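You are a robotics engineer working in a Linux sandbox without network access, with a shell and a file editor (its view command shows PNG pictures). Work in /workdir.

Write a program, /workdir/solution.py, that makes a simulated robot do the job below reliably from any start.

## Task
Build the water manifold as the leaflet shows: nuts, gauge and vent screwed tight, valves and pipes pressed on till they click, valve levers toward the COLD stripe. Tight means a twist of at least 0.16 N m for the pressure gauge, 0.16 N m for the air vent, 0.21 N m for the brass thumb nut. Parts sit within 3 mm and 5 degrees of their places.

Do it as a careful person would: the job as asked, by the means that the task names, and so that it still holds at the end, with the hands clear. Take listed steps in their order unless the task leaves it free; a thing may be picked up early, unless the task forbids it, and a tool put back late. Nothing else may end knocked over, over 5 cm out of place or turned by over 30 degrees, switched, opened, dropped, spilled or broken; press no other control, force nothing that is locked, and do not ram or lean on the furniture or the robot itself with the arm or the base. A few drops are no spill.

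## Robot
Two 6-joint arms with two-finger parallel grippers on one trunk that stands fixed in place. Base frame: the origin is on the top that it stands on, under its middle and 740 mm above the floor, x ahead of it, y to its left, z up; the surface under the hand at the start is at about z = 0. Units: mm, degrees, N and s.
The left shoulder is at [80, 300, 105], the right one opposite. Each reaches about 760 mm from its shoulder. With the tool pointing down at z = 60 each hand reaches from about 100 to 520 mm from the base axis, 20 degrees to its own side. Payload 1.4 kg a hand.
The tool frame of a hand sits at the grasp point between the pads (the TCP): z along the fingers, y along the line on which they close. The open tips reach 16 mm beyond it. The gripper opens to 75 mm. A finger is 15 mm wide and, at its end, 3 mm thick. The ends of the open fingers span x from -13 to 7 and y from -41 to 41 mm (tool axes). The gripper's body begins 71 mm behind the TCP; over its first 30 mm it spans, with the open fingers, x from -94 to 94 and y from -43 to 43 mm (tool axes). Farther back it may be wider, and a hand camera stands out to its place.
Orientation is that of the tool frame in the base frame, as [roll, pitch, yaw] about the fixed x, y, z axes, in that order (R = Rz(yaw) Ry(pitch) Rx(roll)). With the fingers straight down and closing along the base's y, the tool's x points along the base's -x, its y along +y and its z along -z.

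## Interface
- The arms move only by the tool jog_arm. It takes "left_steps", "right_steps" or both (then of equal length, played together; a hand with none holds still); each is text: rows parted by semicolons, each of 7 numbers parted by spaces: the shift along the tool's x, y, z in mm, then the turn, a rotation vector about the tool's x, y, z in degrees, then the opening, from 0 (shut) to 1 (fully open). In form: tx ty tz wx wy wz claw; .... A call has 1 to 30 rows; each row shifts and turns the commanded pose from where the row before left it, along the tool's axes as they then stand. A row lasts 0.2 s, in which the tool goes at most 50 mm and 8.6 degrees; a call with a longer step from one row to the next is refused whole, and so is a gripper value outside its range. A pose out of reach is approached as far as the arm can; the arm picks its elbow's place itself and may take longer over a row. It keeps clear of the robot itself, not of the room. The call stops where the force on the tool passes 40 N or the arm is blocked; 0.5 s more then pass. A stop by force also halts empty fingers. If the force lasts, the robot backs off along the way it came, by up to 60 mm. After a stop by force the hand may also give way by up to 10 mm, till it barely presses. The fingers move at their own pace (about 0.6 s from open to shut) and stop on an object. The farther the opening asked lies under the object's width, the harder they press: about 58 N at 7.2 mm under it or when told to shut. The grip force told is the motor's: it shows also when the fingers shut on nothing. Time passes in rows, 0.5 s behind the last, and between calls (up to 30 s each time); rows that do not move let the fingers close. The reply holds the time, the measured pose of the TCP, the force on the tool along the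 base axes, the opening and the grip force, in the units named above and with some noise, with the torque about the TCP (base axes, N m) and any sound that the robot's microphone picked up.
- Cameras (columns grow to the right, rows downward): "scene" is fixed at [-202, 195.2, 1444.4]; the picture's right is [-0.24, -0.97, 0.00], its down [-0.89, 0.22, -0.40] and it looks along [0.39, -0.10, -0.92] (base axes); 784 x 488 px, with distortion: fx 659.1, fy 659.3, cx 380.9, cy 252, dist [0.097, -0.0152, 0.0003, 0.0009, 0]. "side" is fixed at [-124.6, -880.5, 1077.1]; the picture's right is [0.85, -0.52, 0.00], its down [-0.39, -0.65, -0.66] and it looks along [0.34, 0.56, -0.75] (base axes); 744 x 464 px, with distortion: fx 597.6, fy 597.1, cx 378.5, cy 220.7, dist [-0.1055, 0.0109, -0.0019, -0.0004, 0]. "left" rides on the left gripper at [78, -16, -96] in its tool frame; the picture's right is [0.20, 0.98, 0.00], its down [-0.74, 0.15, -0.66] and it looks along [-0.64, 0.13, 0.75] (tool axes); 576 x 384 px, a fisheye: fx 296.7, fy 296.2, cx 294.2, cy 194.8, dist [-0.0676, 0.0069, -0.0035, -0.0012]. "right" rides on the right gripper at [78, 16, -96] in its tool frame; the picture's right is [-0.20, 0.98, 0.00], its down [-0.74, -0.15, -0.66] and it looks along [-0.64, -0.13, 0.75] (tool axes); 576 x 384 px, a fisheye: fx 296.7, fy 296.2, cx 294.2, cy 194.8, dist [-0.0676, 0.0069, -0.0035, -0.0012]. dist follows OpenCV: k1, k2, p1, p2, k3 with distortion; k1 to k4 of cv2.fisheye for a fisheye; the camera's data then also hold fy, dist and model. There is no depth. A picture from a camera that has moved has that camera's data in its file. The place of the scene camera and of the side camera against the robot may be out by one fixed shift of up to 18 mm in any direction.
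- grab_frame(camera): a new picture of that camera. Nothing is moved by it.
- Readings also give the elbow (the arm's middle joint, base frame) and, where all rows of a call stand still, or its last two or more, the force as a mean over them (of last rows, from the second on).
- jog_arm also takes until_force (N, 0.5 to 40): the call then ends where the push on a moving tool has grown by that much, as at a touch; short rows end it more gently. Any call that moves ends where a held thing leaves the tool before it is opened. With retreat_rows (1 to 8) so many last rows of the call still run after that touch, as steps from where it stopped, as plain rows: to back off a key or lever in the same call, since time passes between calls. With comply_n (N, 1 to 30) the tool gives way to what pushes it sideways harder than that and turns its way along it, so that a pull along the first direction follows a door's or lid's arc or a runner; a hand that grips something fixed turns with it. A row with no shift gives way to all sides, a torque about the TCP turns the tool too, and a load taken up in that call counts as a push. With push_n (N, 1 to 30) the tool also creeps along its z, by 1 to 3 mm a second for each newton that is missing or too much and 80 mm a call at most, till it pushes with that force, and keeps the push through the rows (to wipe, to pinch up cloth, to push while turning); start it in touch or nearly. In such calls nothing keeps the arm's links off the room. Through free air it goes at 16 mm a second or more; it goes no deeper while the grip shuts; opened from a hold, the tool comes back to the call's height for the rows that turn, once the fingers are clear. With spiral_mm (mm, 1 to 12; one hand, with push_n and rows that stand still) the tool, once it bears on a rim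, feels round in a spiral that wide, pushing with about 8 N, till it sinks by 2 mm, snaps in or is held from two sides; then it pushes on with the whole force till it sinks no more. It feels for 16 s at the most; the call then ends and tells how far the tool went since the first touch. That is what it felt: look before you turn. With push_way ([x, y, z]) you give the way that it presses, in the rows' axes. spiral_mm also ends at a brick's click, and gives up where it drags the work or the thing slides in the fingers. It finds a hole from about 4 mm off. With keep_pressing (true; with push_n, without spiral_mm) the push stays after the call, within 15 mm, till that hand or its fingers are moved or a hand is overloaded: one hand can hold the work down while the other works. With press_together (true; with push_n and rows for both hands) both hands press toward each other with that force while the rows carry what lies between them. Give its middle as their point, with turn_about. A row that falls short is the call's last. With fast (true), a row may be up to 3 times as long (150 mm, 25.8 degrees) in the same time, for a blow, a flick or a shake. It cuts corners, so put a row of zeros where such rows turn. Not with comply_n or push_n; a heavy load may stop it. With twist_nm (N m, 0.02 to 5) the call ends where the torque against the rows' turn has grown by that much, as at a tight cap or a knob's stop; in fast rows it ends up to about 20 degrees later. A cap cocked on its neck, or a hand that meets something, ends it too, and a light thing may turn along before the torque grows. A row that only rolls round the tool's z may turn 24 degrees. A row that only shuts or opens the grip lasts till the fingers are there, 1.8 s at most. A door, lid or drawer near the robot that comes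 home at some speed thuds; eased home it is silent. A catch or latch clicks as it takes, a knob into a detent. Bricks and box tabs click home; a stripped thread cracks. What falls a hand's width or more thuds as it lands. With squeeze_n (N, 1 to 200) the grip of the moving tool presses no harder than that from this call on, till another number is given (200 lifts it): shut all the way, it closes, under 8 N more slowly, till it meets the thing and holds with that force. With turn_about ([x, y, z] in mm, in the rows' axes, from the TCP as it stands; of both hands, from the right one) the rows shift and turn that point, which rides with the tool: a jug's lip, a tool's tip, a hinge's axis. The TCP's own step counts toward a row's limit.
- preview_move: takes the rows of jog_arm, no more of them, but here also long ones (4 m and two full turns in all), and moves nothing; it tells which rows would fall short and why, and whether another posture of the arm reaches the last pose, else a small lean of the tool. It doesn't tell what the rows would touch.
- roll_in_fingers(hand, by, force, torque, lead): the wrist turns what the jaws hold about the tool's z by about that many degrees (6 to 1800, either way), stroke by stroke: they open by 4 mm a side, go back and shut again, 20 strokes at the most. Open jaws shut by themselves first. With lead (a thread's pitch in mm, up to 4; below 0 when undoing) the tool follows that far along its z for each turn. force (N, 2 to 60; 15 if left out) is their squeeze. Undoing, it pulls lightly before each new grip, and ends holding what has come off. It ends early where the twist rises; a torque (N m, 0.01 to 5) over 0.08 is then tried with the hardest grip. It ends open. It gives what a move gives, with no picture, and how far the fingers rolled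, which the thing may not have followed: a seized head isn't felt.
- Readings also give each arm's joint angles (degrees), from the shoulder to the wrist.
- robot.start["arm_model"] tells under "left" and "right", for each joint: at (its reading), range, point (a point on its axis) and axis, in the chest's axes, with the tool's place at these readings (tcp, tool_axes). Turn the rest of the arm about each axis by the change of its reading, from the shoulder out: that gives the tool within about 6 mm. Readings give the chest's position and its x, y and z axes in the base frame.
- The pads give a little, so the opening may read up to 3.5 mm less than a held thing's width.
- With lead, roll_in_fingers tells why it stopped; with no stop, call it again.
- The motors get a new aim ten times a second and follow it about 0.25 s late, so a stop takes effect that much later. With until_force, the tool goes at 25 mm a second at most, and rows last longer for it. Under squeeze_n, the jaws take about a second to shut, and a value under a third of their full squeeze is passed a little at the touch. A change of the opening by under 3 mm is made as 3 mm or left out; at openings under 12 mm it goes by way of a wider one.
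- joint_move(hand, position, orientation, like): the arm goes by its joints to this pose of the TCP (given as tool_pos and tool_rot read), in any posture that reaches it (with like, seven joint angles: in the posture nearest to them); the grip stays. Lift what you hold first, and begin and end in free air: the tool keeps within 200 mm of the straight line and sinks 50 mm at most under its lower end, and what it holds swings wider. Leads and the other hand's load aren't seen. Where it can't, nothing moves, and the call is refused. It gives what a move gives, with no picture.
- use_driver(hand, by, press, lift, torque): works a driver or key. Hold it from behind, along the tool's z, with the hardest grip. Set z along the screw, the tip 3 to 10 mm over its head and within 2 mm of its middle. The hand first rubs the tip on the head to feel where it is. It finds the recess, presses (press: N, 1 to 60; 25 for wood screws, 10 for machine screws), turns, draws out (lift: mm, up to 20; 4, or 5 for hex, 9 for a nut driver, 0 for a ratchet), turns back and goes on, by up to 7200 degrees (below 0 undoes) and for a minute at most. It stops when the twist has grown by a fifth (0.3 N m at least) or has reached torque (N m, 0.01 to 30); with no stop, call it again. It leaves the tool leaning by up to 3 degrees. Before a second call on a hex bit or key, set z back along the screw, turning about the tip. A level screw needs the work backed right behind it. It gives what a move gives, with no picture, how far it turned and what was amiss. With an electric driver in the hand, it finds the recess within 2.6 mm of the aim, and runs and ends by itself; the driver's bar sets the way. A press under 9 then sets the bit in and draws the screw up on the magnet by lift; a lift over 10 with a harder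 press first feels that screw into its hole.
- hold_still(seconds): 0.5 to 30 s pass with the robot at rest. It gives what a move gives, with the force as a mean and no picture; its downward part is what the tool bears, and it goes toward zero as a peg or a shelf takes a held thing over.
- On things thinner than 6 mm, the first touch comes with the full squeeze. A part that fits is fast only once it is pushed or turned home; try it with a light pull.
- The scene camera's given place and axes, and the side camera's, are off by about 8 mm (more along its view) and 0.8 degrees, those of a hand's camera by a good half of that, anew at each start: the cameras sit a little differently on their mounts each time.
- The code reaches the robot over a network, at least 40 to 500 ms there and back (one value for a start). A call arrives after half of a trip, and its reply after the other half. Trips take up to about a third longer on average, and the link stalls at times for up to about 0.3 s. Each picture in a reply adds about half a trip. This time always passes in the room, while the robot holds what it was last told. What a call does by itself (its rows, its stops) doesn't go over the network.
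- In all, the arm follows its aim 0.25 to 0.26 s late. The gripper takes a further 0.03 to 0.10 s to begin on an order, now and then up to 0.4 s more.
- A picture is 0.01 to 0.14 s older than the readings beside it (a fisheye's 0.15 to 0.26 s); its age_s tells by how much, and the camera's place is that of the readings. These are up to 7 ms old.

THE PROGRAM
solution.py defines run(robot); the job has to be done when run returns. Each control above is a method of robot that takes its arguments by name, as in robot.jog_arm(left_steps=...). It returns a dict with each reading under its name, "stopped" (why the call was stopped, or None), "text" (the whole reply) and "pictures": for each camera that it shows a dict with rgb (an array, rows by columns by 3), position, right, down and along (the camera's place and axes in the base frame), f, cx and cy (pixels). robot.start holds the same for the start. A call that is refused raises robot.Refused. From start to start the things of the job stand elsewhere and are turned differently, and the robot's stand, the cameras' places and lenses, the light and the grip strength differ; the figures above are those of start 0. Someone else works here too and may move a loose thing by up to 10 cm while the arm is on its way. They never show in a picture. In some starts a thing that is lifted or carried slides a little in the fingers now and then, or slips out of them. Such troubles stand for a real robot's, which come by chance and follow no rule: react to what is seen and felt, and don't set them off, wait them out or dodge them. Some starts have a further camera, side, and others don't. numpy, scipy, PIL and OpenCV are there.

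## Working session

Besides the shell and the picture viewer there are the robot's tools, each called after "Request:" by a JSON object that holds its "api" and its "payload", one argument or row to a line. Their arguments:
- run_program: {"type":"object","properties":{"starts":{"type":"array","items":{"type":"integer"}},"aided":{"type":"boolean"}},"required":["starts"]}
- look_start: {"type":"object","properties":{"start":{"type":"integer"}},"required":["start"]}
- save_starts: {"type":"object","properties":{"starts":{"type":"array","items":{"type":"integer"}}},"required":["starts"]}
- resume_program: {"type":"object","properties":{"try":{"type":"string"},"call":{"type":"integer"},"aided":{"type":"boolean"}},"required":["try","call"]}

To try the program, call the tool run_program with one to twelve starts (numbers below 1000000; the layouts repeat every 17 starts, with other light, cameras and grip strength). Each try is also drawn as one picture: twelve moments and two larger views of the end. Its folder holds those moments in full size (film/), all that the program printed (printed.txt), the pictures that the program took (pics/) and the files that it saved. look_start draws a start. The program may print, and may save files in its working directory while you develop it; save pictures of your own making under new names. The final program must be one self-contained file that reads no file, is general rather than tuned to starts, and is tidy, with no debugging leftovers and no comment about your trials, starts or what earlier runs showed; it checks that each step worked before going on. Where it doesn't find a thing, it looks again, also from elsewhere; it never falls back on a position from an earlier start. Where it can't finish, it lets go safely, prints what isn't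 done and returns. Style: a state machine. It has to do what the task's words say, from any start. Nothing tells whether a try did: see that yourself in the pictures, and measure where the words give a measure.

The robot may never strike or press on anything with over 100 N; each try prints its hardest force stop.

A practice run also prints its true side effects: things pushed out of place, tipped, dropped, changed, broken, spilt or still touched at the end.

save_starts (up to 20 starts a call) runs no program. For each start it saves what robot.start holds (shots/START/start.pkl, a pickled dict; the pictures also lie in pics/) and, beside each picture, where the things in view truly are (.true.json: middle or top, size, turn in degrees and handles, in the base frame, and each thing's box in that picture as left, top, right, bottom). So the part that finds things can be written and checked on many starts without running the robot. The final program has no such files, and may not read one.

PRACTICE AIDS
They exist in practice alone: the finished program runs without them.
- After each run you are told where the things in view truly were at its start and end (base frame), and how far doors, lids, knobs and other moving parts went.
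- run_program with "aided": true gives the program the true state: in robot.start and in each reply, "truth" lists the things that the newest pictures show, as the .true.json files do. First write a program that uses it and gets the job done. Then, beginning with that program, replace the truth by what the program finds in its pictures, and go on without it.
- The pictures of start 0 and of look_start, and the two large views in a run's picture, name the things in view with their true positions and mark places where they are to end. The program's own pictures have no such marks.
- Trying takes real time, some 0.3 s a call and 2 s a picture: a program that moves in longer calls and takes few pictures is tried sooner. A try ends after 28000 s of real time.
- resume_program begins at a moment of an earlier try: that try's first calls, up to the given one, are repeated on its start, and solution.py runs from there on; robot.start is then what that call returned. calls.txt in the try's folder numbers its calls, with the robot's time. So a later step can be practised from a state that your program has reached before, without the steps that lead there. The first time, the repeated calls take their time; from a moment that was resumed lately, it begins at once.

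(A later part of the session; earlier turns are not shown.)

```bash
cd /workdir; cat src/03_vision.py src/07_recognition.py
```

```text
# ------------------------------------------------------------------------------------ vision

WOOD, GREY, BLACK, RED, BLUE, BRASS, COPPER = range(7)


def sigmoid(x):
    return 1 / (1 + np.exp(np.clip(-x, -30, 30)))


def wood_tone(pictures):
    """The table's tint and brightness, against which all colours are judged. It is warmer than the greys in view."""
    small = [cv2.GaussianBlur(rgb, (0, 0), 1.5)[::4, ::4].reshape(-1, 3) for rgb in pictures]
    r, g, b = np.log(np.vstack(small).astype(np.float32) + 4).T
    warmth = 0.5 * (r - g) - 0.86 * (b - g)
    warmth -= np.percentile(warmth[g > 3.3], 10)
    wood = (g > 3.9) & (warmth > 0.09) & (warmth < 0.42)
    return np.median(np.c_[r - g, b - g, g][wood if wood.any() else slice(None)], 0)


def classify(rgb, tone):
    """For each pixel, how likely each of the seven colours is."""
    r, g, b = np.moveaxis(np.log(cv2.GaussianBlur(rgb.astype(np.float32), (0, 0), 0.6) + 4), -1, 0)
    u, v, light = r - g - tone[0], b - g - tone[1], g - tone[2]
    cool, hue = -0.5 * u + 0.86 * v, np.degrees(np.arctan2(-v, u))
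    warm = sigmoid((np.maximum(np.maximum(u, -v), 0.75 * (u - v)) - 0.25) / 0.04)
    red, brass = sigmoid((26 - hue) / 4), sigmoid((hue - 63) / 3)
    blue = (1 - warm) * sigmoid((cool - 0.52) / 0.06)
    dark = sigmoid((-0.5 - light) / 0.1)
    rest = 1 - warm - blue
    neutral = rest * sigmoid((cool - 0.1 + 0.05 * dark) / 0.025)
    return np.stack([rest - neutral, neutral * (1 - dark), neutral * dark, warm * red, blue,
                     warm * brass, warm * (1 - red) * (1 - brass)], -1)


def sample(image, uv):
    """Bilinear values of an image at a two-dimensional array of pixel places."""
    uv = uv.astype(np.float32)
    return cv2.remap(image, uv[..., 0], uv[..., 1], cv2.INTER_LINEAR,
                     borderMode=cv2.BORDER_REPLICATE)


def given_pose(picture):
    u, _, v = np.linalg.svd(np.array([picture[k] for k in ("right", "down", "along")]).T)
    T = shift(*picture["position"])
    T[:3, :3] = u @ v
    return T


class View:
    """A picture with its lens, its pose and the bodies that hide things in it."""

    def __init__(self, picture, pose, tone):
        self.rgb, self.pose, self.tone, self.cover = picture["rgb"], pose, tone, []
        self.focal = np.array([picture["f"], picture.get("fy", picture["f"])])
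        self.centre = np.array([picture["cx"], picture["cy"]])
        self.fisheye = picture.get("model") == "fisheye"
        self.dist = np.array(picture.get("dist", [0] * 5), float)
        self.set_colours(classify(self.rgb, tone))

    def set_colours(self, chances):
        self.chances = (255 * chances + 0.5).clip(0, 255).astype(np.uint8)
        self.layers = [np.ascontiguousarray(c) for c in np.split(self.chances, [4], -1)]

    @property
    def eye(self):
        return self.pose[:3, 3]

    def pixel(self, X):
        """Pixel places of points in the camera's frame."""
        x, y, z, k = X[..., 0], X[..., 1], X[..., 2], self.dist
        if self.fisheye:
            r = np.hypot(x, y) + 1e-9
            t = np.arctan2(r, z)
            s = np.minimum(t * t, 2.0)
            gain = t * (1 + s * (k[0] + s * (k[1] + s * (k[2] + s * k[3])))) / r
            return np.stack([x * gain, y * gain], -1) * self.focal + self.centre
        x, y = x / np.maximum(z, 1e-3), y / np.maximum(z, 1e-3)
        s = np.minimum(x * x + y * y, 2.0)
        gain = 1 + s * (k[0] + s * (k[1] + s * k[4]))
        return np.stack([x * gain + 2 * k[2] * x * y + k[3] * (s + 2 * x * x),
                         y * gain + 2 * k[3] * x * y + k[2] * (s + 2 * y * y)],
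                        -1) * self.focal + self.centre

    def project(self, points):
        return self.pixel(apply(inv(self.pose), points))

    def rays(self, uv):
        """World directions through pixel places."""
        m, k = (np.asarray(uv, float) - self.centre) / self.focal, self.dist
        if self.fisheye:
            t = d = norm(m)[..., None] + 1e-9
            for _ in range(8):
                s = np.minimum(t * t, 2.0)
                t = d / (1 + s * (k[0] + s * (k[1] + s * (k[2] + s * k[3]))))
            X = np.concatenate([m / d * np.sin(t), np.cos(t)], -1)
        else:
            X = np.concatenate([m, np.ones_like(m[..., :1])], -1)
            for _ in range(12):
                X[..., :2] += (uv - self.pixel(X)) / self.focal
        return unit(X) @ self.pose[:3, :3].T

    def on_level(self, uv, z):
        d = self.rays(uv)
        return self.eye + d * ((z - self.eye[2]) / np.minimum(d[..., 2], -0.02))[..., None]

    def inside(self, uv, pad=3):
        height, width = self.rgb.shape[:2]
        ok = ((uv > pad) & (uv < np.array([width, height]) - 1 - pad)).all(-1)
        return ok & (norm(uv - self.centre) < 281 - pad) if self.fisheye else ok

    def colours(self, uv):
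        return np.concatenate([sample(layer, uv) for layer in self.layers], -1) / np.float32(255)

    def mask(self, bodies, grow=0):
        """The pixels that some bodies cover."""
        out = np.zeros(self.rgb.shape[:2], np.uint8)
        for solids, T in bodies:
            seen = inv(self.pose) @ T
            for solid in solids:
                for piece in solid.pieces:
                    X = apply(seen, piece)
                    X = X[X[:, 2] > 0.1 * norm(X)]
                    if len(X) > 2:
                        corners = cv2.convexHull(self.pixel(X).round().astype(np.int32))
                        cv2.fillConvexPoly(out, corners, 1)
        return cv2.dilate(out, np.ones((2 * grow + 1,) * 2, np.uint8)) > 0

    def edges(self, uv, outline, reach):
        """How far along its normal each outline point's edge lies, and how clear that edge is."""
        normal, rows = outline.normal, np.arange(len(uv))
        stride, width = max(1.0, reach / 10), 3
        half = int(np.ceil(reach / stride))
        along = (np.arange(-half - width, half + width) + 0.5) * stride
        chance = self.colours(uv[:, None] + normal[:, None] * along[:, None])
        inner = chance[rows, :, outline.inner]
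        outer = np.where(outline.outer[:, None] < 0, 1 - inner,
                         0.7 * chance[rows, :, outline.outer] + 0.3 * (1 - inner))
        total = np.pad(np.cumsum(inner - outer, 1), ((0, 0), (1, 0)))
        step = (2 * total[:, width:-width] - total[:, :-2 * width] - total[:, 2 * width:]) / (2 * width)
        offsets = np.arange(-half, half + 1) * stride
        best = np.argmax(step * np.exp(-0.5 * (offsets / reach) ** 2), 1)
        offset, clarity = offsets[best], np.clip(step[rows, best], 0, 1)
        if stride > 1:
            return offset, clarity
        along = offset[:, None] + np.arange(-3.5, 3.6, 0.5)
        shade = sample(self.rgb, uv[:, None] + normal[:, None] * along[..., None]).astype(float)
        change = shade[:, -5:].mean(1) - shade[:, :5].mean(1)
        profile = (shade * unit(change)[:, None]).sum(2)
        slope = profile[:, 3:] - profile[:, :-3]
        j = 2 + np.argmax(slope[:, 2:-2], 1)
        before, peak, after = slope[rows, j - 1], slope[rows, j], slope[rows, j + 1]
        fine = np.clip(0.5 * (before - after) / np.minimum(before - 2 * peak + after, -1e-6), -1, 1)
        contrast = norm(change) ** 2
        return offset + (j + fine) * 0.5 - 2.75, clarity * contrast / (contrast + 225)


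class Solid:
    """A convex piece of one colour. Its edges count toward a fit's score as much as it is traced."""

    def __init__(self, points, colour, traced=True):
        hull = ConvexHull(points)
        P = self.points = hull.points
        self.colour, self.traced = colour, traced
        _, first, face = np.unique(np.round(hull.equations, 4) + 0.0, axis=0,
                                   return_index=True, return_inverse=True)
        self.planes, self.triangles = hull.equations[first], P[hull.simplices]
        self.normals = hull.equations[:, :3]
        edges = np.array([(*np.delete(hull.simplices[i], k), face[i], face[j])
                          for i, near in enumerate(hull.neighbors) for k, j in enumerate(near)
                          if face[i] < face[j]])
        self.ends, self.faces = edges[:, :2], edges[:, 2:]
        self.middle = (P.min(0) + P.max(0)) / 2
        self.radius = norm(P - self.middle).max()
        self.pieces = self.cut(40.0)

    def placed(self, T):
        return Solid(apply(T, self.points), self.colour, self.traced)

    def cut(self, length):
        """The corners of slices no longer than the given length."""
        axis = np.ptp(self.points, axis=0).argmax()
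        low, high = self.points[:, axis].min(), self.points[:, axis].max()
        count = int(np.ceil((high - low) / length))
        if count == 1:
            return [self.points]
        a, b = self.points[self.ends[:, 0]], self.points[self.ends[:, 1]]
        span = (b - a)[:, axis] + 1e-9
        pieces = []
        for start, end in itertools.pairwise(np.linspace(low, high, count + 1)):
            t = np.clip((np.array([[start], [end]]) - a[:, axis]) / span, 0, 1)
            P = (a + (b - a) * t[..., None]).reshape(-1, 3)
            P = P[(P[:, axis] > start - 1e-3) & (P[:, axis] < end + 1e-3)]
            pieces.append(np.unique(P.round(2), axis=0))
        return pieces


def box(x, y, z, colour, traced=True):
    return Solid(grid(x, y, z), colour, traced)


def drum(width, z, colour, at=np.eye(4), sides=20, phase=0.0, traced=True):
    """A cylinder along z, or a cone if two widths are given."""
    widths = np.broadcast_to(width, 2) * (1.008 if sides > 8 else 1.0)
    points = np.vstack([ring(w / 2, level, sides, phase=phase) for w, level in zip(widths, z)])
    return Solid(apply(at, points), colour, traced)


class Skin:
    """Points spread evenly over the outside of some solids, with their normals and colours."""

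    WAYS = unit([way for way in grid(*[range(-2, 3)] * 3) if np.abs(way).max() == 2])

    def __init__(self, solids, spacing):
        chance, found = np.random.default_rng(0), []
        for solid in solids:
            a, b, c = np.moveaxis(solid.triangles, 1, 0)
            areas = np.cumsum(norm(np.cross(b - a, c - a))) / 2 / spacing ** 2
            weight = 2.0 if solid.colour in (GREY, WOOD) and areas[-1] > 300 else 1.0
            k = np.searchsorted(areas, np.arange(0.5, areas[-1], weight ** 3))
            shares = chance.dirichlet(np.ones(3), len(k))
            P, N = (solid.triangles[k] * shares[..., None]).sum(1), solid.normals[k]
            outside = np.all([((P + out * N) @ s.planes[:, :3].T + s.planes[:, 3]).max(1) > 0
                              for s in solids for out in (0.05, 0.6)], 0)
            if solid.colour != WOOD:
                found.append(np.c_[P, N, np.full((len(k), 2), (solid.colour, weight ** 3 * spacing ** 2))][outside])
        found = np.vstack(found)
        self.points, self.normals, self.areas = found[:, :3], found[:, 3:6], found[:, 7]
        self.colours, self.solids = found[:, 6].astype(int), solids

    @functools.cache
    def exposed(self, way):
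        """Which points the solids themselves do not hide from one of the ways."""
        eye = 2000 * self.WAYS[way]
        hidden = cast([(self.solids, np.eye(4))], eye, unit(self.points - eye))[0] < norm(self.points - eye) - 1
        return ~hidden | (self.normals @ self.WAYS[way] < 0.05)


def cast(bodies, eye, rays):
    """Depth, colour and body number of what each ray hits first."""
    depth, colour, owner = np.full(len(rays), 1e9), np.full(len(rays), -1), np.full(len(rays), -1)
    for number, (solids, T) in enumerate(bodies):
        origin, d = (eye - T[:3, 3]) @ T[:3, :3], rays @ T[:3, :3]
        middles = np.array([s.middle for s in solids]) - origin
        spare = norm(middles) ** 2 - np.array([s.radius for s in solids]) ** 2
        near = (middles @ d.T > np.sqrt(np.maximum(spare, 0))[:, None]) | (spare < 0)[:, None]
        for k in np.flatnonzero(near.any(1)):
            planes, i = solids[k].planes, np.flatnonzero(near[k])
            slope = planes[:, :3] @ d[i].T
            t = -(planes[:, :3] @ origin + planes[:, 3])[:, None] / np.where(
                np.abs(slope) < 1e-12, 1e-12, slope)
            leaving = slope > -1e-12
            enter, leave = np.where(leaving, -1e9, t).max(0), np.where(leaving, t, 1e9).min(0)
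            hit = (enter < leave) & (enter > 0) & (enter < depth[i])
            depth[i[hit]], colour[i[hit]], owner[i[hit]] = enter[hit], solids[k].colour, number
    return depth, colour, owner


@dataclass
class Outline:
    """Points of a body where two colours meet in a view, with their normals in the picture."""
    points: np.ndarray
    normal: np.ndarray
    inner: np.ndarray
    outer: np.ndarray
    weight: np.ndarray


def trace(view, solids, T, others, spacing):
    seen = inv(view.pose) @ T
    eye = inv(seen)[:3, 3]
    ends, owner = [], []
    for k, solid in enumerate(solids):
        if solid.traced:
            front = (solid.planes[:, :3] @ eye + solid.planes[:, 3] > 0)[solid.faces]
            ends.append(solid.points[solid.ends[front[:, 0] != front[:, 1]]])
            owner += [k] * len(ends[-1])
    a, b = np.moveaxis(np.vstack(ends), 1, 0)
    counts = np.radians(angle_between(a - eye, b - eye)) * view.focal[0] / spacing
    starts = np.r_[0, np.cumsum(counts)]
    marks = np.arange(0.5, starts[-1])
    edge = np.searchsorted(starts, marks) - 1
    P = a[edge] + (b - a)[edge] * ((marks - starts[edge]) / counts[edge])[:, None]
    X = apply(seen, P)
    uv = view.pixel(X)
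    ok = view.inside(uv) & (X[:, 2] > 5)
    P, uv, depth, along, owner = P[ok], uv[ok], norm(X[ok]), (b - a)[edge[ok]], np.array(owner, int)[edge[ok]]
    out = unit(np.cross(P - eye, along))
    out *= np.sign(((P - np.array([s.middle for s in solids])[owner]) * out).sum(1))[:, None]
    normal = unit((view.pixel(apply(seen, P + along * 1e-3)) - uv)[:, ::-1] * [1, -1])
    normal *= np.sign(((view.pixel(apply(seen, P + out * 0.1)) - uv) * normal).sum(1))[:, None]
    pixel_size = (depth / view.focal[0])[:, None]
    rays = unit(np.vstack([P + out * pixel_size * k - eye for k in (-0.15, -1.6, 0.9, 2.2)]))
    hits = cast([(solids, T), *view.cover, *others], view.eye, rays @ T[:3, :3].T)
    far, colour, body = (h.reshape(4, -1) for h in hits)
    inner, weight = (np.array([getattr(s, name) for s in solids])[owner] for name in ("colour", "traced"))
    rimmed = (inner == GREY) & (colour[2] == BLACK) & (colour[3] < 0) & (body[2] == 0)
    ok = ((body[0] == 0) & (far[0] > depth - 4) & (colour[0] == inner) & (colour[1] == inner)
          & (colour[2] != inner) & ((colour[3] == colour[2]) | rimmed))
    return Outline(P[ok], normal[ok], inner[ok], colour[3][ok], weight[ok] * 1.0)


def outline_slopes(view, T, outline):
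    """Pixel places of an outline, and how its points move along their normals with the pose."""
    seen = inv(view.pose) @ T
    X = apply(seen, outline.points)
    uv = view.pixel(X)
    G = np.stack([((view.pixel(X + 0.01 * seen[:3, k]) - uv) * outline.normal).sum(1) * 100
                  for k in range(3)], 1)
    return uv, np.c_[G, np.radians(np.cross(outline.points, G))]


@dataclass
class Fit:
    """A fitted pose, what the picture tells about it, and the share of edges that were found."""
    pose: np.ndarray
    information: np.ndarray
    score: float = 0.0
    count: int = 0


def belief(T, place, angle, axes=np.eye(4)):
    """The information matrix of spreads that are given along the axes of another pose."""
    R = np.kron(np.eye(2), axes[:3, :3].T @ T[:3, :3])
    spreads = np.r_[np.broadcast_to(place, 3), np.broadcast_to(angle, 3)]
    return R.T @ np.diag(spreads ** -2.0) @ R


def fit(view, solids, T, prior, others=(), reaches=(8, 4, 2), anchor=None):
    """Moves a body from pose T until its outline lies on the picture's edges."""
    anchor = T if anchor is None else anchor
    for reach in reaches:
        outline = trace(view, solids, T, others, 4.5 if reach > 5 else 3.0)
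        if len(outline.points) < 8:
            return Fit(T, np.zeros((6, 6)))
        for _ in range(2):
            uv, J = outline_slopes(view, T, outline)
            offset, clarity = view.edges(uv, outline, reach)
            clarity, x, away = clarity * (clarity > 0.15), np.zeros(6), untwist(inv(anchor) @ T)
            for scale in reach * np.array([0.6, 0.4, 0.25, 0.25]):
                weight = clarity / ((1 + ((offset - J @ x) / scale) ** 2) * max(1.0, scale)) ** 2
                information = (J.T * weight) @ J
                x = np.linalg.solve(information + prior, J.T @ (weight * offset) - prior @ away)
            T = T @ twist(x)
    found = np.minimum(2 * clarity, 1) * np.exp(-0.5 * ((offset - J @ x) / 0.9) ** 2)
    return Fit(T, information, float(np.average(found, weights=outline.weight)), len(found))


# ------------------------------------------------------------------------------- recognition

SPIRAL = np.arange(1500) + 0.5
TUMBLES = turn("z", 222.49 * SPIRAL) @ turn("y", np.degrees(np.arccos(1 - SPIRAL / 750))) @ turn("z", 149.12 * SPIRAL)
NUDGES = np.array([twist([0, 0, 0, *nudge]) for nudge in grid(*[(-7, 0, 7)] * 3)])


def square(size):
    return np.ones((size, size), np.uint8)


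def shoulder_range(places):
    return np.minimum(*(norm(places[..., :2] - shoulder(side)[:2]) for side in SIDE.values()))


def in_workspace(places):
    return (places[..., 0] > 20) & (shoulder_range(places) < 740) & (shoulder_range(places) > 80)


class Evidence:
    """For each colour, how much each pixel of a view speaks for or against a part being there."""

    def __init__(self, view):
        chances = view.chances.copy()
        brass = cv2.add(view.chances[..., BRASS], view.chances[..., COPPER] // 2)
        chances[..., BRASS] = cv2.morphologyEx(brass, cv2.MORPH_CLOSE, square(5))
        chances[..., RED:COPPER] = cv2.dilate(chances[..., RED:COPPER], square(3))
        chances = chances / np.float32(255)
        self.view, self.wood = view, chances[..., WOOD]
        self.votes = 1.4 * chances - 0.4 - 0.6 * self.wood[..., None] * (1 - chances)
        self.votes[..., GREY] += 0.5 * self.wood + 0.3 * chances[..., BLACK]
        shade = sigmoid((view.tone[2] - 0.7 - np.log(view.rgb[..., 1] + np.float32(4))) / 0.1)
        self.votes[..., BLACK] = np.maximum(self.votes[..., BLACK], 1.2 * shade * self.wood - 1)
        self.open = view.inside(np.moveaxis(np.indices(self.wood.shape)[::-1], 0, -1), 1)
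        self.hide(~self.open | view.mask(view.cover, 4))
        self.backed, self.depths = np.zeros_like(self.open), None

    def hide(self, mask):
        self.open &= ~mask
        self.votes[mask] = 0

    def explain(self, bodies):
        """Takes known bodies for a background, on and behind which parts may lie."""
        view, self.backed = self.view, self.view.mask(bodies, 2)
        metal = view.chances[..., GREY:RED] / np.float32(255) * (self.backed & self.open)[..., None]
        self.votes[..., RED:] -= 0.6 * metal.sum(-1, keepdims=True) * (self.votes[..., RED:] < 0)
        self.votes[..., BLACK] -= 0.6 * metal[..., 0]
        for colour in range(GREY, COPPER + 1):
            own = view.mask([([solid for solid in solids if solid.colour == colour], T) for solids, T in bodies], 3)
            self.votes[own, colour] = np.minimum(self.votes[own, colour], 0)
        depths, coarse = np.full(self.open[::3, ::3].shape, 1e9, np.float32), np.argwhere(self.backed[1::3, 1::3])
        depths[tuple(coarse.T)] = cast(bodies, view.eye, view.rays(3 * coarse[:, ::-1] + 1))[0]
        self.depths = cv2.dilate(depths, square(3))

    def is_backed(self, uv):
        return self.view.inside(uv, 0) and self.backed[int(uv[1]), int(uv[0])]

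    def seeds(self, colour, reach):
        """Pixel places spread over the patches of one colour that lie on the table within reach."""
        patch = (self.votes[..., colour] > 0.2).astype(np.uint8)
        if colour in (BLACK, GREY):
            patch = cv2.morphologyEx(cv2.morphologyEx(patch, cv2.MORPH_CLOSE, square(3)), cv2.MORPH_OPEN, square(3))
        _, labels, stats, centres = cv2.connectedComponentsWithStats(patch)
        sizes = norm(self.view.on_level(centres, 15.0) - self.view.eye) / self.view.focal[0]
        found = []
        for k in np.flatnonzero(stats[1:, 4] * sizes[1:] ** 2 > (80 if colour in NAMES else 150)) + 1:
            pixels = np.argwhere(labels == k)[:, ::-1].astype(np.float32)
            count = int(len(pixels) * sizes[k] ** 2 / 900)
            found.append(centres[k])
            if 1 < count < min(9, len(pixels)):
                cv2.setRNGSeed(0)
                found += list(cv2.kmeans(pixels, count, None, (3, 8, 1.0), 1, cv2.KMEANS_PP_CENTERS)[2])
        found = np.array(found, float).reshape(-1, 2)
        places = self.view.on_level(found, 15.0)
        return found[(self.view.rays(found)[:, 2] < -0.3) & in_workspace(places)
                     & (norm(places - self.view.eye) < reach)]

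    def weigh(self, kind, poses, offsets=np.zeros((1, 2)), most=220):
        """For each pose and each shift in the picture: the area that speaks for it, shows, and faces us."""
        step = slice(None, None, max(1, len(kind.skin.points) // most))
        skin, view = kind.skin, self.view
        points = apply(poses, skin.points[step])
        facing = (skin.normals[step] @ np.swapaxes(poses[:, :3, :3], 1, 2) * unit(view.eye - points)).sum(-1)
        weights = np.maximum(facing, 0) * skin.areas[step] * step.step
        if kind.radius < 50:
            ways = (apply(inv(poses), [view.eye])[:, 0] - kind.middle) @ Skin.WAYS.T
            weights *= np.array([skin.exposed(int(way))[step] for way in ways.argmax(1)])
        uv = (view.project(points)[:, None] + offsets[:, None] + 0.5).astype(np.int32)
        rows, columns = np.clip(uv[..., 1], 0, len(self.open) - 1), np.clip(uv[..., 0], 0, self.open.shape[1] - 1)
        counted = weights[:, None]
        if self.depths is not None:
            counted = counted * (norm(points - view.eye)[:, None] < self.depths[rows // 3, columns // 3] + 8)
        votes = (self.votes[rows, columns, skin.colours[step]] * counted).sum(-1)
        return votes, (self.open[rows, columns] * counted).sum(-1), weights.sum(-1)

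    def guess(self, kind, seed, mark, rest):
        """The best pose of one rest that puts a mark near a seed, its votes, and their share of its area."""
        upright = abs(rest[2, 2]) > 0.99
        yaws = np.arange(0, 1 if kind.round and upright else 180 if kind is CLAMP else 360, kind.yaw_step)
        poses = turn("z", yaws) @ rest
        marks = apply(poses, [mark])[:, 0]
        place = self.view.on_level(seed, marks[0, 2])
        poses[:, :3, 3] += place - marks
        stride = 5.0 * self.view.focal[0] / norm(place - self.view.eye)
        for steps in ((-1, 0, 1), (-1.8, -1.2, -0.6, 0, 0.6, 1.2, 1.8)):
            offsets = grid(steps, steps) * stride
            votes, shown, whole = self.weigh(kind, poses, offsets)
            poses, (i, j) = poses[np.argsort(-votes.max(1))[:3]], np.unravel_index(votes.argmax(), votes.shape)
        moved = self.view.on_level(seed + offsets[j], place[2]) - place
        return shift(*moved) @ poses[0], votes[i, j], votes[i, j] / max(shown[i, j], 0.6 * whole[i])

    def tumbled(self, kind, seed, mark, heights):
        """The likeliest poses with a mark near a seed of a part that has fallen on or against other things."""
        places = self.view.on_level(seed, np.arange(5.0, 90, 6))
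        stride = 5.0 * self.view.focal[0] / norm(places[3] - self.view.eye)
        turns, hull = TUMBLES, thinned(kind.hull, 13) - mark
        for steps in ((-1.2, 0, 1.2), (-1.8, -1.2, -0.6, 0, 0.6, 1.2, 1.8)):
            points, offsets = apply(turns, hull)[:, None] + places[:, None], grid(steps, steps) * stride
            lowest = places[((points[..., 2] - heights[cells(points[..., :2])]).min(-1) > -4).argmax(1)]
            poses = shift(*lowest.T) @ turns @ shift(*np.negative(mark))
            votes = self.weigh(kind, poses, offsets, 110)[0]
            order = np.argsort(-votes.max(1))
            turns = (NUDGES[:, None] @ turns[order[:12]]).reshape(-1, 4, 4)
        found = []
        for k in order[:80]:
            T = shift(*(self.view.on_level(seed + offsets[votes[k].argmax()], lowest[k, 2]) - lowest[k])) @ poses[k]
            if len(found) < 4 and all(norm((T - other @ kind.likenesses)[:, :3, :3]).max(1).min() > 0.3
                                      for other in found):
                found.append(T)
        return found

    def on_wood(self, kind, T):
        """Whether a thing is ringed by the table, which the pictures on the leaflet are not."""
        around = self.view.project(ring(kind.radius + 12, 0, 36, apply(T, kind.middle)))
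        known = self.view.inside(around) & (sample(np.uint8(self.open & ~self.backed), around[None])[0] > 0)
        return known.sum() < 10 or sample(self.wood, around[None])[0, known].mean() > 0.3


class Sighting:
    """A part's fitted pose in a view, and how well the colours there bear it out.

    On the bare metal of the plate a part is mirrored and shaded, so that less of its outline shows.
    """

    def __init__(self, evidence, kind, found):
        self.kind, self.fit, self.pose = kind, found, found.pose
        self.centre = apply(found.pose, kind.middle)
        self.support, shown, whole = (float(x.flat[0]) for x in evidence.weigh(kind, found.pose[None], most=600))
        self.visible, self.share = shown / whole, self.support / max(shown, 0.5 * whole)
        nearness = min(1.0, (240 / norm(self.centre - evidence.view.eye)) ** 0.7)
        self.refuted = self.visible > 0.6 and self.share < 0.15 - 1.2 * (1 - nearness)
        self.quality = found.score * np.clip(self.share / 0.55, 0, 1) * min(1.0, 0.3 + self.visible) * nearness
        mirrored = kind is not CLAMP and self.share > 0.75 and evidence.is_backed(evidence.view.project(self.centre))
        self.clear = self.share > 0.38 and found.score > (0.28 if mirrored else 0.45)

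    @property
    def worth(self):
        return self.support * self.fit.score ** 2

    def confirms(self, part):
        """Whether this is a known part for sure. One that has just been set down needs less to show for it."""
        distance = norm(self.centre - part.centre)
        if part.handled and distance < 7:
            return self.share > 0.38 and self.fit.score > 0.36
        return self.share > 0.42 and self.fit.score > 0.6 and (part.kind is not CLAMP or distance < 7)


def examine(evidence, kind, T, others=(), reaches=(10, 6, 3, 2)):
    """Fits a loose part's outline from a rough pose."""
    height, lean = (5.0, 8.0) if kind in (CLAMP, VENT, GAUGE) or not kind.resting(T)[1] else (2.5, 3.0)
    prior = belief(T, (25, 25, height), (lean, lean, 15))
    return Sighting(evidence, kind, fit(evidence.view, kind.solids, T, prior, others, reaches))


def fit_plate(view, solids, T):
    """Fits the plate, with what is on it, from a pose that may be a few centimetres off."""
    poses, offsets = T @ turn("z", np.arange(-8, 9, 2.0)), grid(*[np.arange(-48, 49, 4.0)] * 2)
    votes = Evidence(view).weigh(PLATE, poses, offsets, 300)[0]
    i, j = np.unravel_index(votes.argmax(), votes.shape)
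    T = shift(*(view.on_level(view.project(T[:3, 3]) + offsets[j], T[2, 3]) - T[:3, 3])) @ poses[i]
    return fit(view, solids, T, belief(T, 30, 6), reaches=(25, 14, 8, 5, 3, 2, 2))


def recognise(evidence, kinds, others=(), reach=2500.0, fallen=(), heights=None):
    """All parts of these kinds that a view shows, the clearest first. They are hidden in the evidence.

    Parts of the fallen kinds may lie anyhow on these heights, but are rather taken to lie as usual,
    on the table or on the plate.
    """
    tried, sightings, view = [], [], evidence.view
    for colour in sorted({colour for kind in kinds for colour, _ in kind.marks}):
        marks = [(kind, mark) for kind in kinds for c, mark in kind.marks if c == colour]
        for seed in evidence.seeds(colour, reach):
            place = view.on_level(seed, 15.0)
            levels = (PLATE_TOP, BAR_TOP) if evidence.is_backed(seed) else (0.0,)
            guesses = [(kind, *evidence.guess(kind, seed, mark, shift(z=level) @ rest)) for kind, mark in marks
                       for rest in kind.rests for level in levels[:1 + (kind is CLAMP)]]
            guesses = sorted((g for g in guesses if g[3] > 0.25), key=lambda g: -g[2])
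            starts = [(*g[:2], 1.0) for k, g in enumerate(guesses) if k < 3 or g[0] in fallen]
            if norm(place - view.eye) < 420:
                starts += [(kind, T, 0.85) for kind, mark in marks if kind in fallen
                           for T in evidence.tumbled(kind, seed, mark, heights)]
            for kind, T, credit in starts:
                if not any(kind is other and max(gap(T, pose)) < 6 for other, pose in tried):
                    tried.append((kind, T))
                    sightings.append((credit, examine(evidence, kind, T, others, (8, 5, 3, 2))))
    found = []
    for _, sighting in sorted(sightings, key=lambda each: -each[0] * each[1].worth):
        sighting = Sighting(evidence, sighting.kind, sighting.fit)
        if sighting.clear and evidence.on_wood(sighting.kind, sighting.pose):
            found.append(sighting)
            evidence.hide(view.mask([(sighting.kind.solids, sighting.pose)], 2))
    return found


def spot_plate(views):
    """The plate's rough pose from the view that shows it best, or None."""
    found = [sighting for view in views for sighting in recognise(Evidence(view), [PLATE])]
    return levelled(max(found, key=lambda sighting: sighting.worth).pose) if found else None
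```

```bash
cd /workdir; ls; cat tools/t120.py; ls runs 2>/dev/null | tail -5
```

```text
build.py
dev
exp
off
old
pics
runs
shots
solution.py
src
start0
tools
v
from lg import *
ims=[]
for e in each('023_start368'):
    if e['n'] in (44,48):
        v=vw(e); ims.append(cv2.resize(v.rgb,None,fx=1.5,fy=1.5)); ims.append(shown(e,1.5))
        print(e['n'],e['tag'],e['tone'],[(b[0],round(b[2],2),b[3]) for b in e['bodies']])
    if e['n']>48: break
sheet(ims,2)
023_start367
023_start368
023_start369
023_start371
023_start373
```

```bash
cd /workdir; cat src/12_machine.py
```

```text
# ------------------------------------------------------------------------- the state machine

MOST_SETBACKS, MOST_ROBOT_SECONDS, MOST_REAL_SECONDS = 16, 4300.0, 25000.0
KNOWN_FLOOR, MOST_SKEW, MOST_MISSES, MOST_DRAGS = 48.0, 2.4, 3, 4
EASY_RANGE, GRIP_RANGE = 560.0, 635.0


class State(enum.Enum):
    RISE = "take the hands up"
    CHART = "chart the table with the fixed camera"
    SURVEY = "find the plate"
    CALIBRATE = "look at the plate from all round, to learn where the arms and cameras truly are"
    CHOOSE = "choose the next step of the leaflet and a part for it"
    SEARCH = "look where missing parts may lie"
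    INSPECT = "look closely at the chosen part"
    DRAG = "draw the chosen part nearer, if it lies too far for a grip"
    PICK = "take the chosen part"
    CARRY = "take the held part toward its seat, or to a stop on the table for another grip"
    ENTER = "bring the held part onto its seat"
    CHECK = "see that the part is on its seat"
    FASTEN = "screw or press a placed part home"
    ALIGN = "turn a valve's lever to where it belongs"
    RELOCATE = "find the plate again"
    RECOVER = "take stock after a setback"
    FINISH = "put down what is held, take the hands away and tell what is not done"
    END = "nothing more to do"


class Job:
    """Each state is run by the method of its name, which returns the next state."""

    def __init__(self, robot):
        self.robot, self.crew, self.began = robot, Fitter(robot), time.monotonic()
        self.bench = self.crew.bench
        self.troubles = (Setback, robot.Refused, ValueError, IndexError, cv2.error)
        self.step = self.part = self.route = self.stroke = self.groping = self.attempt = self.calibration = None
        self.overviews, self.shots, self.inspected = [], [], set()
        self.shown_plate, self.charted = None, False
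        self.setbacks = self.searches = self.plans = self.picks = self.misses = self.drags = 0

    def run(self):
        state = State.RISE
        while state is not State.END:
            try:
                state = getattr(self, state.name.lower())()
            except self.troubles as trouble:
                print(f"Setback in state {state.name}: {trouble}")
                self.setbacks += 1
                state = State.RELOCATE if isinstance(trouble, Astray) else State.RECOVER
            if state is not State.END and self.exhausted():
                state = State.FINISH

    def exhausted(self):
        return (self.setbacks > MOST_SETBACKS or time.monotonic() - self.began > MOST_REAL_SECONDS
                or self.crew.busy.reply["time_s"] > MOST_ROBOT_SECONDS)

    def nearest_hands(self, place):
        return sorted(self.crew.hands,
                      key=lambda hand: norm(place - shoulder(hand.side)) - 60 * (hand is self.crew.busy))

    def rise(self):
        crew = self.crew
        self.overviews = [crew.overview(self.robot.start["pictures"]["scene"])]
        for hand in crew.hands:
            hand.follow([hand.q, raised(hand.q, 35), PARKED], lambda postures: True)
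        return State.CHART

    def chart(self):
        crew, self.charted = self.crew, True
        self.overviews.append(crew.overview(self.robot.grab_frame(camera="scene")["pictures"]["scene"]))
        for view in self.overviews:
            self.bench.chart.note(view, [], 5.0)
        self.bench.plate = self.shown_plate = spot_plate(self.overviews)
        return State.CHOOSE

    def survey(self):
        hand = self.crew.go_exploring()
        if hand is None:
            return self.search_anew()
        view = self.crew.look(hand)
        self.bench.chart.note(view, [])
        self.bench.plate = spot_plate([view])
        return State.CHOOSE

    def calibrate(self):
        crew, bench, centre = self.crew, self.bench, self.bench.plate[:3, 3]
        hand, *later = [hand for hand in self.nearest_hands(centre) if not hand.calibrated]
        shots, good = [], 0
        for bearing in np.arange(-90, 151, 60) + 25 * self.setbacks:
            if crew.go_and_face([hand], centre, (260, 340, 450), 25, bearing):
                shots.append((hand, hand.picture(), hand.q, hand.slack))
        hand.find_mount([shot[1] for shot in shots])
        if later:
            bench.plate = spot_plate(crew.view_of(*shot) for shot in shots[::2])
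            if bench.plate is None:
                raise Setback("the plate is not where it seemed to be")
            self.calibration = Calibration(crew.hands, bench.plate)
        for shot in shots:
            view = crew.view_of(*shot)
            found = fit_plate(view, PLATE.solids, self.calibration.plate)
            good += found.score > 0.66 and self.calibration.update(hand, *shot[2:], view, found)
        if good < 2 and self.setbacks < 2:
            raise Setback(f"the {hand.name} camera does not make out the plate")
        bench.plate, hand.calibrated = self.calibration.plate, True
        self.shots += shots
        if not later:
            self.chart_anew()
        return State.CHOOSE

    def chart_anew(self):
        """Goes through all pictures so far again, now that it is known from where they were taken."""
        bench = self.bench
        bench.chart = Chart()
        for view in self.overviews:
            if self.shown_plate is not None and gap(self.shown_plate, bench.plate)[0] < 60:
                view.pose = shift(*(bench.plate - self.shown_plate)[:3, 3]) @ view.pose
            bench.chart.note(view, bench.built(), 5.0)
        for shot in self.shots:
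            bench.absorb(self.crew.view_of(*shot), 520)
        self.overviews, self.shots, self.setbacks = [], [], 0

    def choose(self):
        bench, todo = self.bench, [step for step in self.bench.steps if not step.done]
        if not self.charted:
            return State.CHART
        if bench.plate is None:
            return State.SURVEY
        if not all(hand.calibrated for hand in self.crew.hands):
            return State.CALIBRATE
        if not todo:
            return State.FINISH
        step = min(todo, key=lambda step: (step.panel, not step.placed, step.failures // 3,
                                           step.kind is VENT, -norm((bench.plate @ step.seat)[:2, 3])))
        self.step, self.picks = step, self.picks * (step is self.step)
        if step.placed:
            return State.CHECK if step.fast else State.FASTEN
        self.part = min(bench.parts(step.kind), default=None, key=lambda part: (
            part.failures // 2, not bench.on_plate(part), shoulder_range(part.centre) - 200 * part.quality))
        if self.crew.floor > KNOWN_FLOOR and any(bench.lacking(other.kind, SURE) > 0 for other in todo):
            return State.SEARCH
        self.crew.floor = KNOWN_FLOOR
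        return State.SEARCH if bench.lacking(step.kind) > 0 else self.fetch()

    def fetch(self):
        part = self.part
        return State.PICK if part.quality >= SURE and part.kind.radius < 100 and not part.failures else State.INSPECT

    def search(self):
        bench, hand = self.bench, self.crew.go_exploring()
        if hand is not None:
            bench.absorb(self.crew.look(hand), 560)
            return State.CHOOSE
        self.crew.floor = KNOWN_FLOOR
        if self.part is not None and (self.part.quality > 0 or not self.part.failures):
            return self.fetch()
        self.part = next((part for part in bench.loose if part not in self.inspected and part.failures < 2
                          and (part.quality < SURE or bench.lacking(part.kind) < 0)), None)
        return self.search_anew() if self.part is None else State.INSPECT

    def search_anew(self):
        self.searches += 1
        self.bench.chart.interest = 1.0 * in_workspace(CHART)
        if self.step is not None:
            self.bench.dropped.add(self.step.kind)
        return State.CHOOSE if self.searches < 7 else State.FINISH

    def inspect(self):
        crew, bench, part = self.crew, self.bench, self.part
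        size = 60 * (part.kind.radius > 100 or part.hole is not None)
        hand = crew.go_and_face(self.nearest_hands(part.centre), part.centre, size + np.array([200, 250, 320, 400]),
                                15 + 12 * (part.failures % 2), 110 * part.failures if part.failures else None)
        if hand is not None and part in bench.absorb(crew.look(hand), 470):
            self.inspected.add(part)
            return State.PICK if part.kind is self.step.kind else State.CHOOSE
        if part not in bench.loose:
            return State.CHOOSE
        if part.quality >= SURE and part.kind is self.step.kind and self.step.failures > 2:
            self.inspected.add(part)
            return State.PICK
        if part.failures % 3 == 2 and not part.hole:
            bench.lose(part)
        raise Setback(f"the {part.kind.name} is not made out")

    def drag(self):
        self.drags += 1
        self.inspected.discard(self.part)
        self.crew.drag(*self.stroke)
        return State.INSPECT

    def plan_drag(self, part):
        """The hand, the part and the tool poses for drawing a far part nearer, or None."""
        if part.kind not in SMALL_KINDS or shoulder_range(part.centre) < EASY_RANGE or self.drags >= MOST_DRAGS:
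            return None
        hand = min(self.crew.hands, key=lambda hand: norm(part.centre - shoulder(hand.side)))
        tools = drag_stroke(self.bench, hand.arm, part)
        return None if tools is None else (hand, part, tools)

    def pick(self):
        crew, bench, part, kind = self.crew, self.bench, self.part, self.part.kind
        bench.find_top(part)
        bench.leeway = 0.0
        self.route = Route(bench, crew.hands, part, self.step, bold=part.failures > 2)
        self.stroke = self.plan_drag(part)
        too_far = self.stroke and shoulder_range(part.centre) > GRIP_RANGE - 30 * part.failures
        plan = None if too_far else self.route.pick(crew.busy)
        if plan is None and part not in self.inspected:
            return State.INSPECT
        if plan is None and self.stroke:
            return State.DRAG
        if plan is None and kind.radius < 100 and (part.failures > 3 or bench.on_plate(part)):
            plan = self.route.pinch()
        if plan is None:
            raise Setback(f"there is no way to grip the {kind.name}")
        hand, aligned = plan.hand, part.pose @ plan.symmetry
        planned = part.askew(plan.skew) @ plan.symmetry @ plan.hold
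        self.attempt = hand, planned
        crew.go_above(hand, hovering(hand.arm, planned, top_of(kind, part.pose)),
                      widest_opening(self.route.terrains[hand], planned, plan.width))
        seen = part in bench.absorb(crew.look(hand), 240)
        if part not in bench.loose:
            return State.CHOOSE
        if not seen and part not in self.inspected:
            return State.INSPECT
        part.turn_toward(aligned, kind.symmetries)
        tool, terrain = part.askew(plan.skew) @ plan.hold, self.route.terrain(hand)
        cramped = pose_costs(terrain, lifted(tool, np.arange(3.0)), plan.width - np.array([0, 2, 3]), 0.0,
                             draw_of(part) - 3).min() >= NEVER
        if cramped or max(gap(tool, planned)) > (16 if self.plans % 5 < 2 else 30):
            self.inspected.add(part)
            self.plans += 1
            if self.plans % 5 == 0:
                raise Setback(f"no planned grip fits the {kind.name}")
            return State.PICK
        self.picks, self.plans = self.picks + 1, 0
        if self.picks % 8 == 0:
            raise Setback(f"the {kind.name} gets no nearer to its seat")
        self.inspected.discard(part)
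        crew.take(part, plan, terrain)
        self.groping, self.attempt, self.misses = None, None, MOST_MISSES * plan.makeshift
        return State.CARRY

    def carry(self):
        crew, hold, step = self.crew, self.crew.hold, self.step
        crew.look(hold.hand)
        unclear = hold.score < 0.3 and self.picks < 3
        stop, symmetry = self.route.put(hold.hand, hold.grasp, hold.width, self.misses < MOST_MISSES and not unclear)
        if symmetry is None:
            crew.let_go()
            raise Setback(f"there is no place to put the {step.kind.name}")
        hold.grasp = hold.grasp @ inv(symmetry)
        if stop is None:
            return State.ENTER
        self.attempt = hold.hand, hold.tool_for(stop[0])
        crew.set_down(*stop)
        self.attempt = None
        return State.PICK if hold.part.quality >= SURE and not unclear else State.INSPECT

    def enter(self):
        crew, hold, step, joint = self.crew, self.crew.hold, self.step, self.step.joint
        self.misses += 1
        if joint.way == "screw":
            crew.face_thread(step)
        before, tool = hold.grasp, hold.tool_for(self.bench.plate @ step.seat)
        self.attempt = hold.hand, tool
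        crew.go_above(hold.hand, leaned(hold.hand.arm, shift(z=joint.entry + 6) @ tool))
        view = crew.look(hold.hand)
        seat, (slid, swung) = crew.sight_seat(view, step), gap(before, hold.grasp)
        if slid > 4 or swung > 6:
            self.groping = self.attempt = None
            return State.CARRY
        if self.groping is None or slid > 1.5:
            self.groping = Groping(joint.play, seat[:3, 3] - view.eye)
        for _ in range(4):
            felt = crew.peck(joint, seat, self.groping)
            if felt is not None:
                if {"lay": crew.lay, "press": crew.press, "screw": crew.screw_on}[joint.way](step, felt):
                    step.placed, self.attempt = True, None
                    crew.release([step])
                    return State.CHECK
                crew.back_off(joint, hold.tool_for(felt))
        self.attempt = None
        raise Setback(f"the {step.kind.name} does not go onto its seat")

    def check(self):
        bench, step = self.bench, self.step
        sighting, off = self.crew.see_placed(step)
        if sighting.refuted and sighting.fit.score < 0.45:
            step.placed = step.snug = step.fast = False
            step.turned, step.fastenings, self.part = 0.0, 0, None
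            bench.drop(step.kind, sighting.centre)
            raise Setback(f"the {step.kind.name} is not on its seat")
        if not step.fast:
            return State.FASTEN
        step.skew = off[5] * (step.kind in VALVES.values())
        if abs(step.skew) > MOST_SKEW + 1.5 * (step.fastenings > 2) and step.fastenings < 7:
            return State.ALIGN
        return self.tick_off()

    def fasten(self):
        step = self.step
        skill, tries = (self.crew.screw_down, 8) if step.joint.way == "screw" else (self.crew.thumb, 4)
        step.fastenings += 1
        if step.fastenings > tries:
            return self.tick_off()
        skill(step)
        return State.CHECK

    def align(self):
        self.step.fastenings += 1
        self.crew.align(self.step)
        return State.CHECK

    def tick_off(self):
        bench, step = self.bench, self.step
        step.done, self.crew.plate_confirmed, self.part = True, False, None
        self.setbacks = self.searches = self.picks = self.drags = 0
        for hand in self.crew.hands:
            hand.arm.wariness = 0.0
        if all(other.placed for other in bench.steps if other.kind is step.kind):
            for surplus in bench.parts(step.kind):
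                bench.lose(surplus)
        return State.CHOOSE

    def relocate(self):
        crew, bench, centre = self.crew, self.bench, self.bench.plate[:3, 3]
        hands = [crew.hold.hand] if crew.hold else self.nearest_hands(centre)
        hand = crew.go_and_face(hands, centre, (360, 430, 500), 25, 70 * (self.setbacks - 1))
        if hand is None:
            raise Setback("no camera gets a view of the plate")
        view = crew.look(hand)
        found = max((fit_plate(view, bench.assembly(), T) for T in (bench.plate, spot_plate([view])) if T is not None),
                    key=lambda each: each.score)
        if found.score < 0.42:
            raise Astray("the plate is not made out")
        bench.plate, crew.plate_confirmed = levelled(found.pose), True
        return State.RECOVER

    def recover(self):
        crew, bench, hold = self.crew, self.bench, self.crew.hold
        for failed in (self.step, self.part):
            if failed is not None:
                failed.failures += 1
        bench.mishaps += [self.attempt] * (self.attempt is not None)
        self.attempt = None
        if hold is not None:
            hold.hand.play([hold.hand.aim], rest=True)
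            if not hold.empty:
                self.route = Route(bench, crew.hands, hold.part, self.step)
                return State.CARRY
            bench.drop(hold.part.kind, hold.pose[:3, 3])
            crew.hold, self.picks = None, 0
            hold.hand.carry(0.0, np.zeros(3))
        if crew.busy.opening == 0:
            crew.busy.relax()
            crew.busy.set_opening(opening_for(crew.busy.width, 15))
        return State.CHOOSE

    def finish(self):
        crew = self.crew
        for action in (self.put_away, crew.let_go, *(functools.partial(crew.park, hand) for hand in crew.hands)):
            try:
                action()
            except self.troubles as trouble:
                print(f"Setback while clearing up: {trouble}")
        undone = [step for step in self.bench.steps if step.flaw]
        for step in undone:
            print(f"Not done: the {step.kind.name} of panel {step.panel} is not {step.flaw}.")
        if not undone:
            print("The manifold is built.")
        return State.END

    def put_away(self):
        hold = self.crew.hold
        if hold is not None and not hold.empty:
            stop, symmetry = self.route.put(hold.hand, hold.grasp, hold.width, seat_allowed=False)
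            if stop is not None:
                hold.grasp = hold.grasp @ inv(symmetry)
                self.crew.set_down(*stop)


def run(robot):
    Job(robot).run()
```

```bash
cd /workdir; sed -i "s/^sheet(ims,2)/sheet('a',ims,2)/" tools/t120.py; cd tools && python t120.py; ls -la ../v/a.png
```

```text
44 check see_placed look [ 0.14 -0.26  4.84] [('assembly', 0.4, 923), ('clamp', 0.54, 67)]
48 check see_placed look [ 0.2  -0.29  4.79] [('assembly', 0.44, 1036), ('clamp', 0.33, 51)]
-rw-r--r-- 1 agent agent 2348822 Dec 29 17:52 ../v/a.png
```

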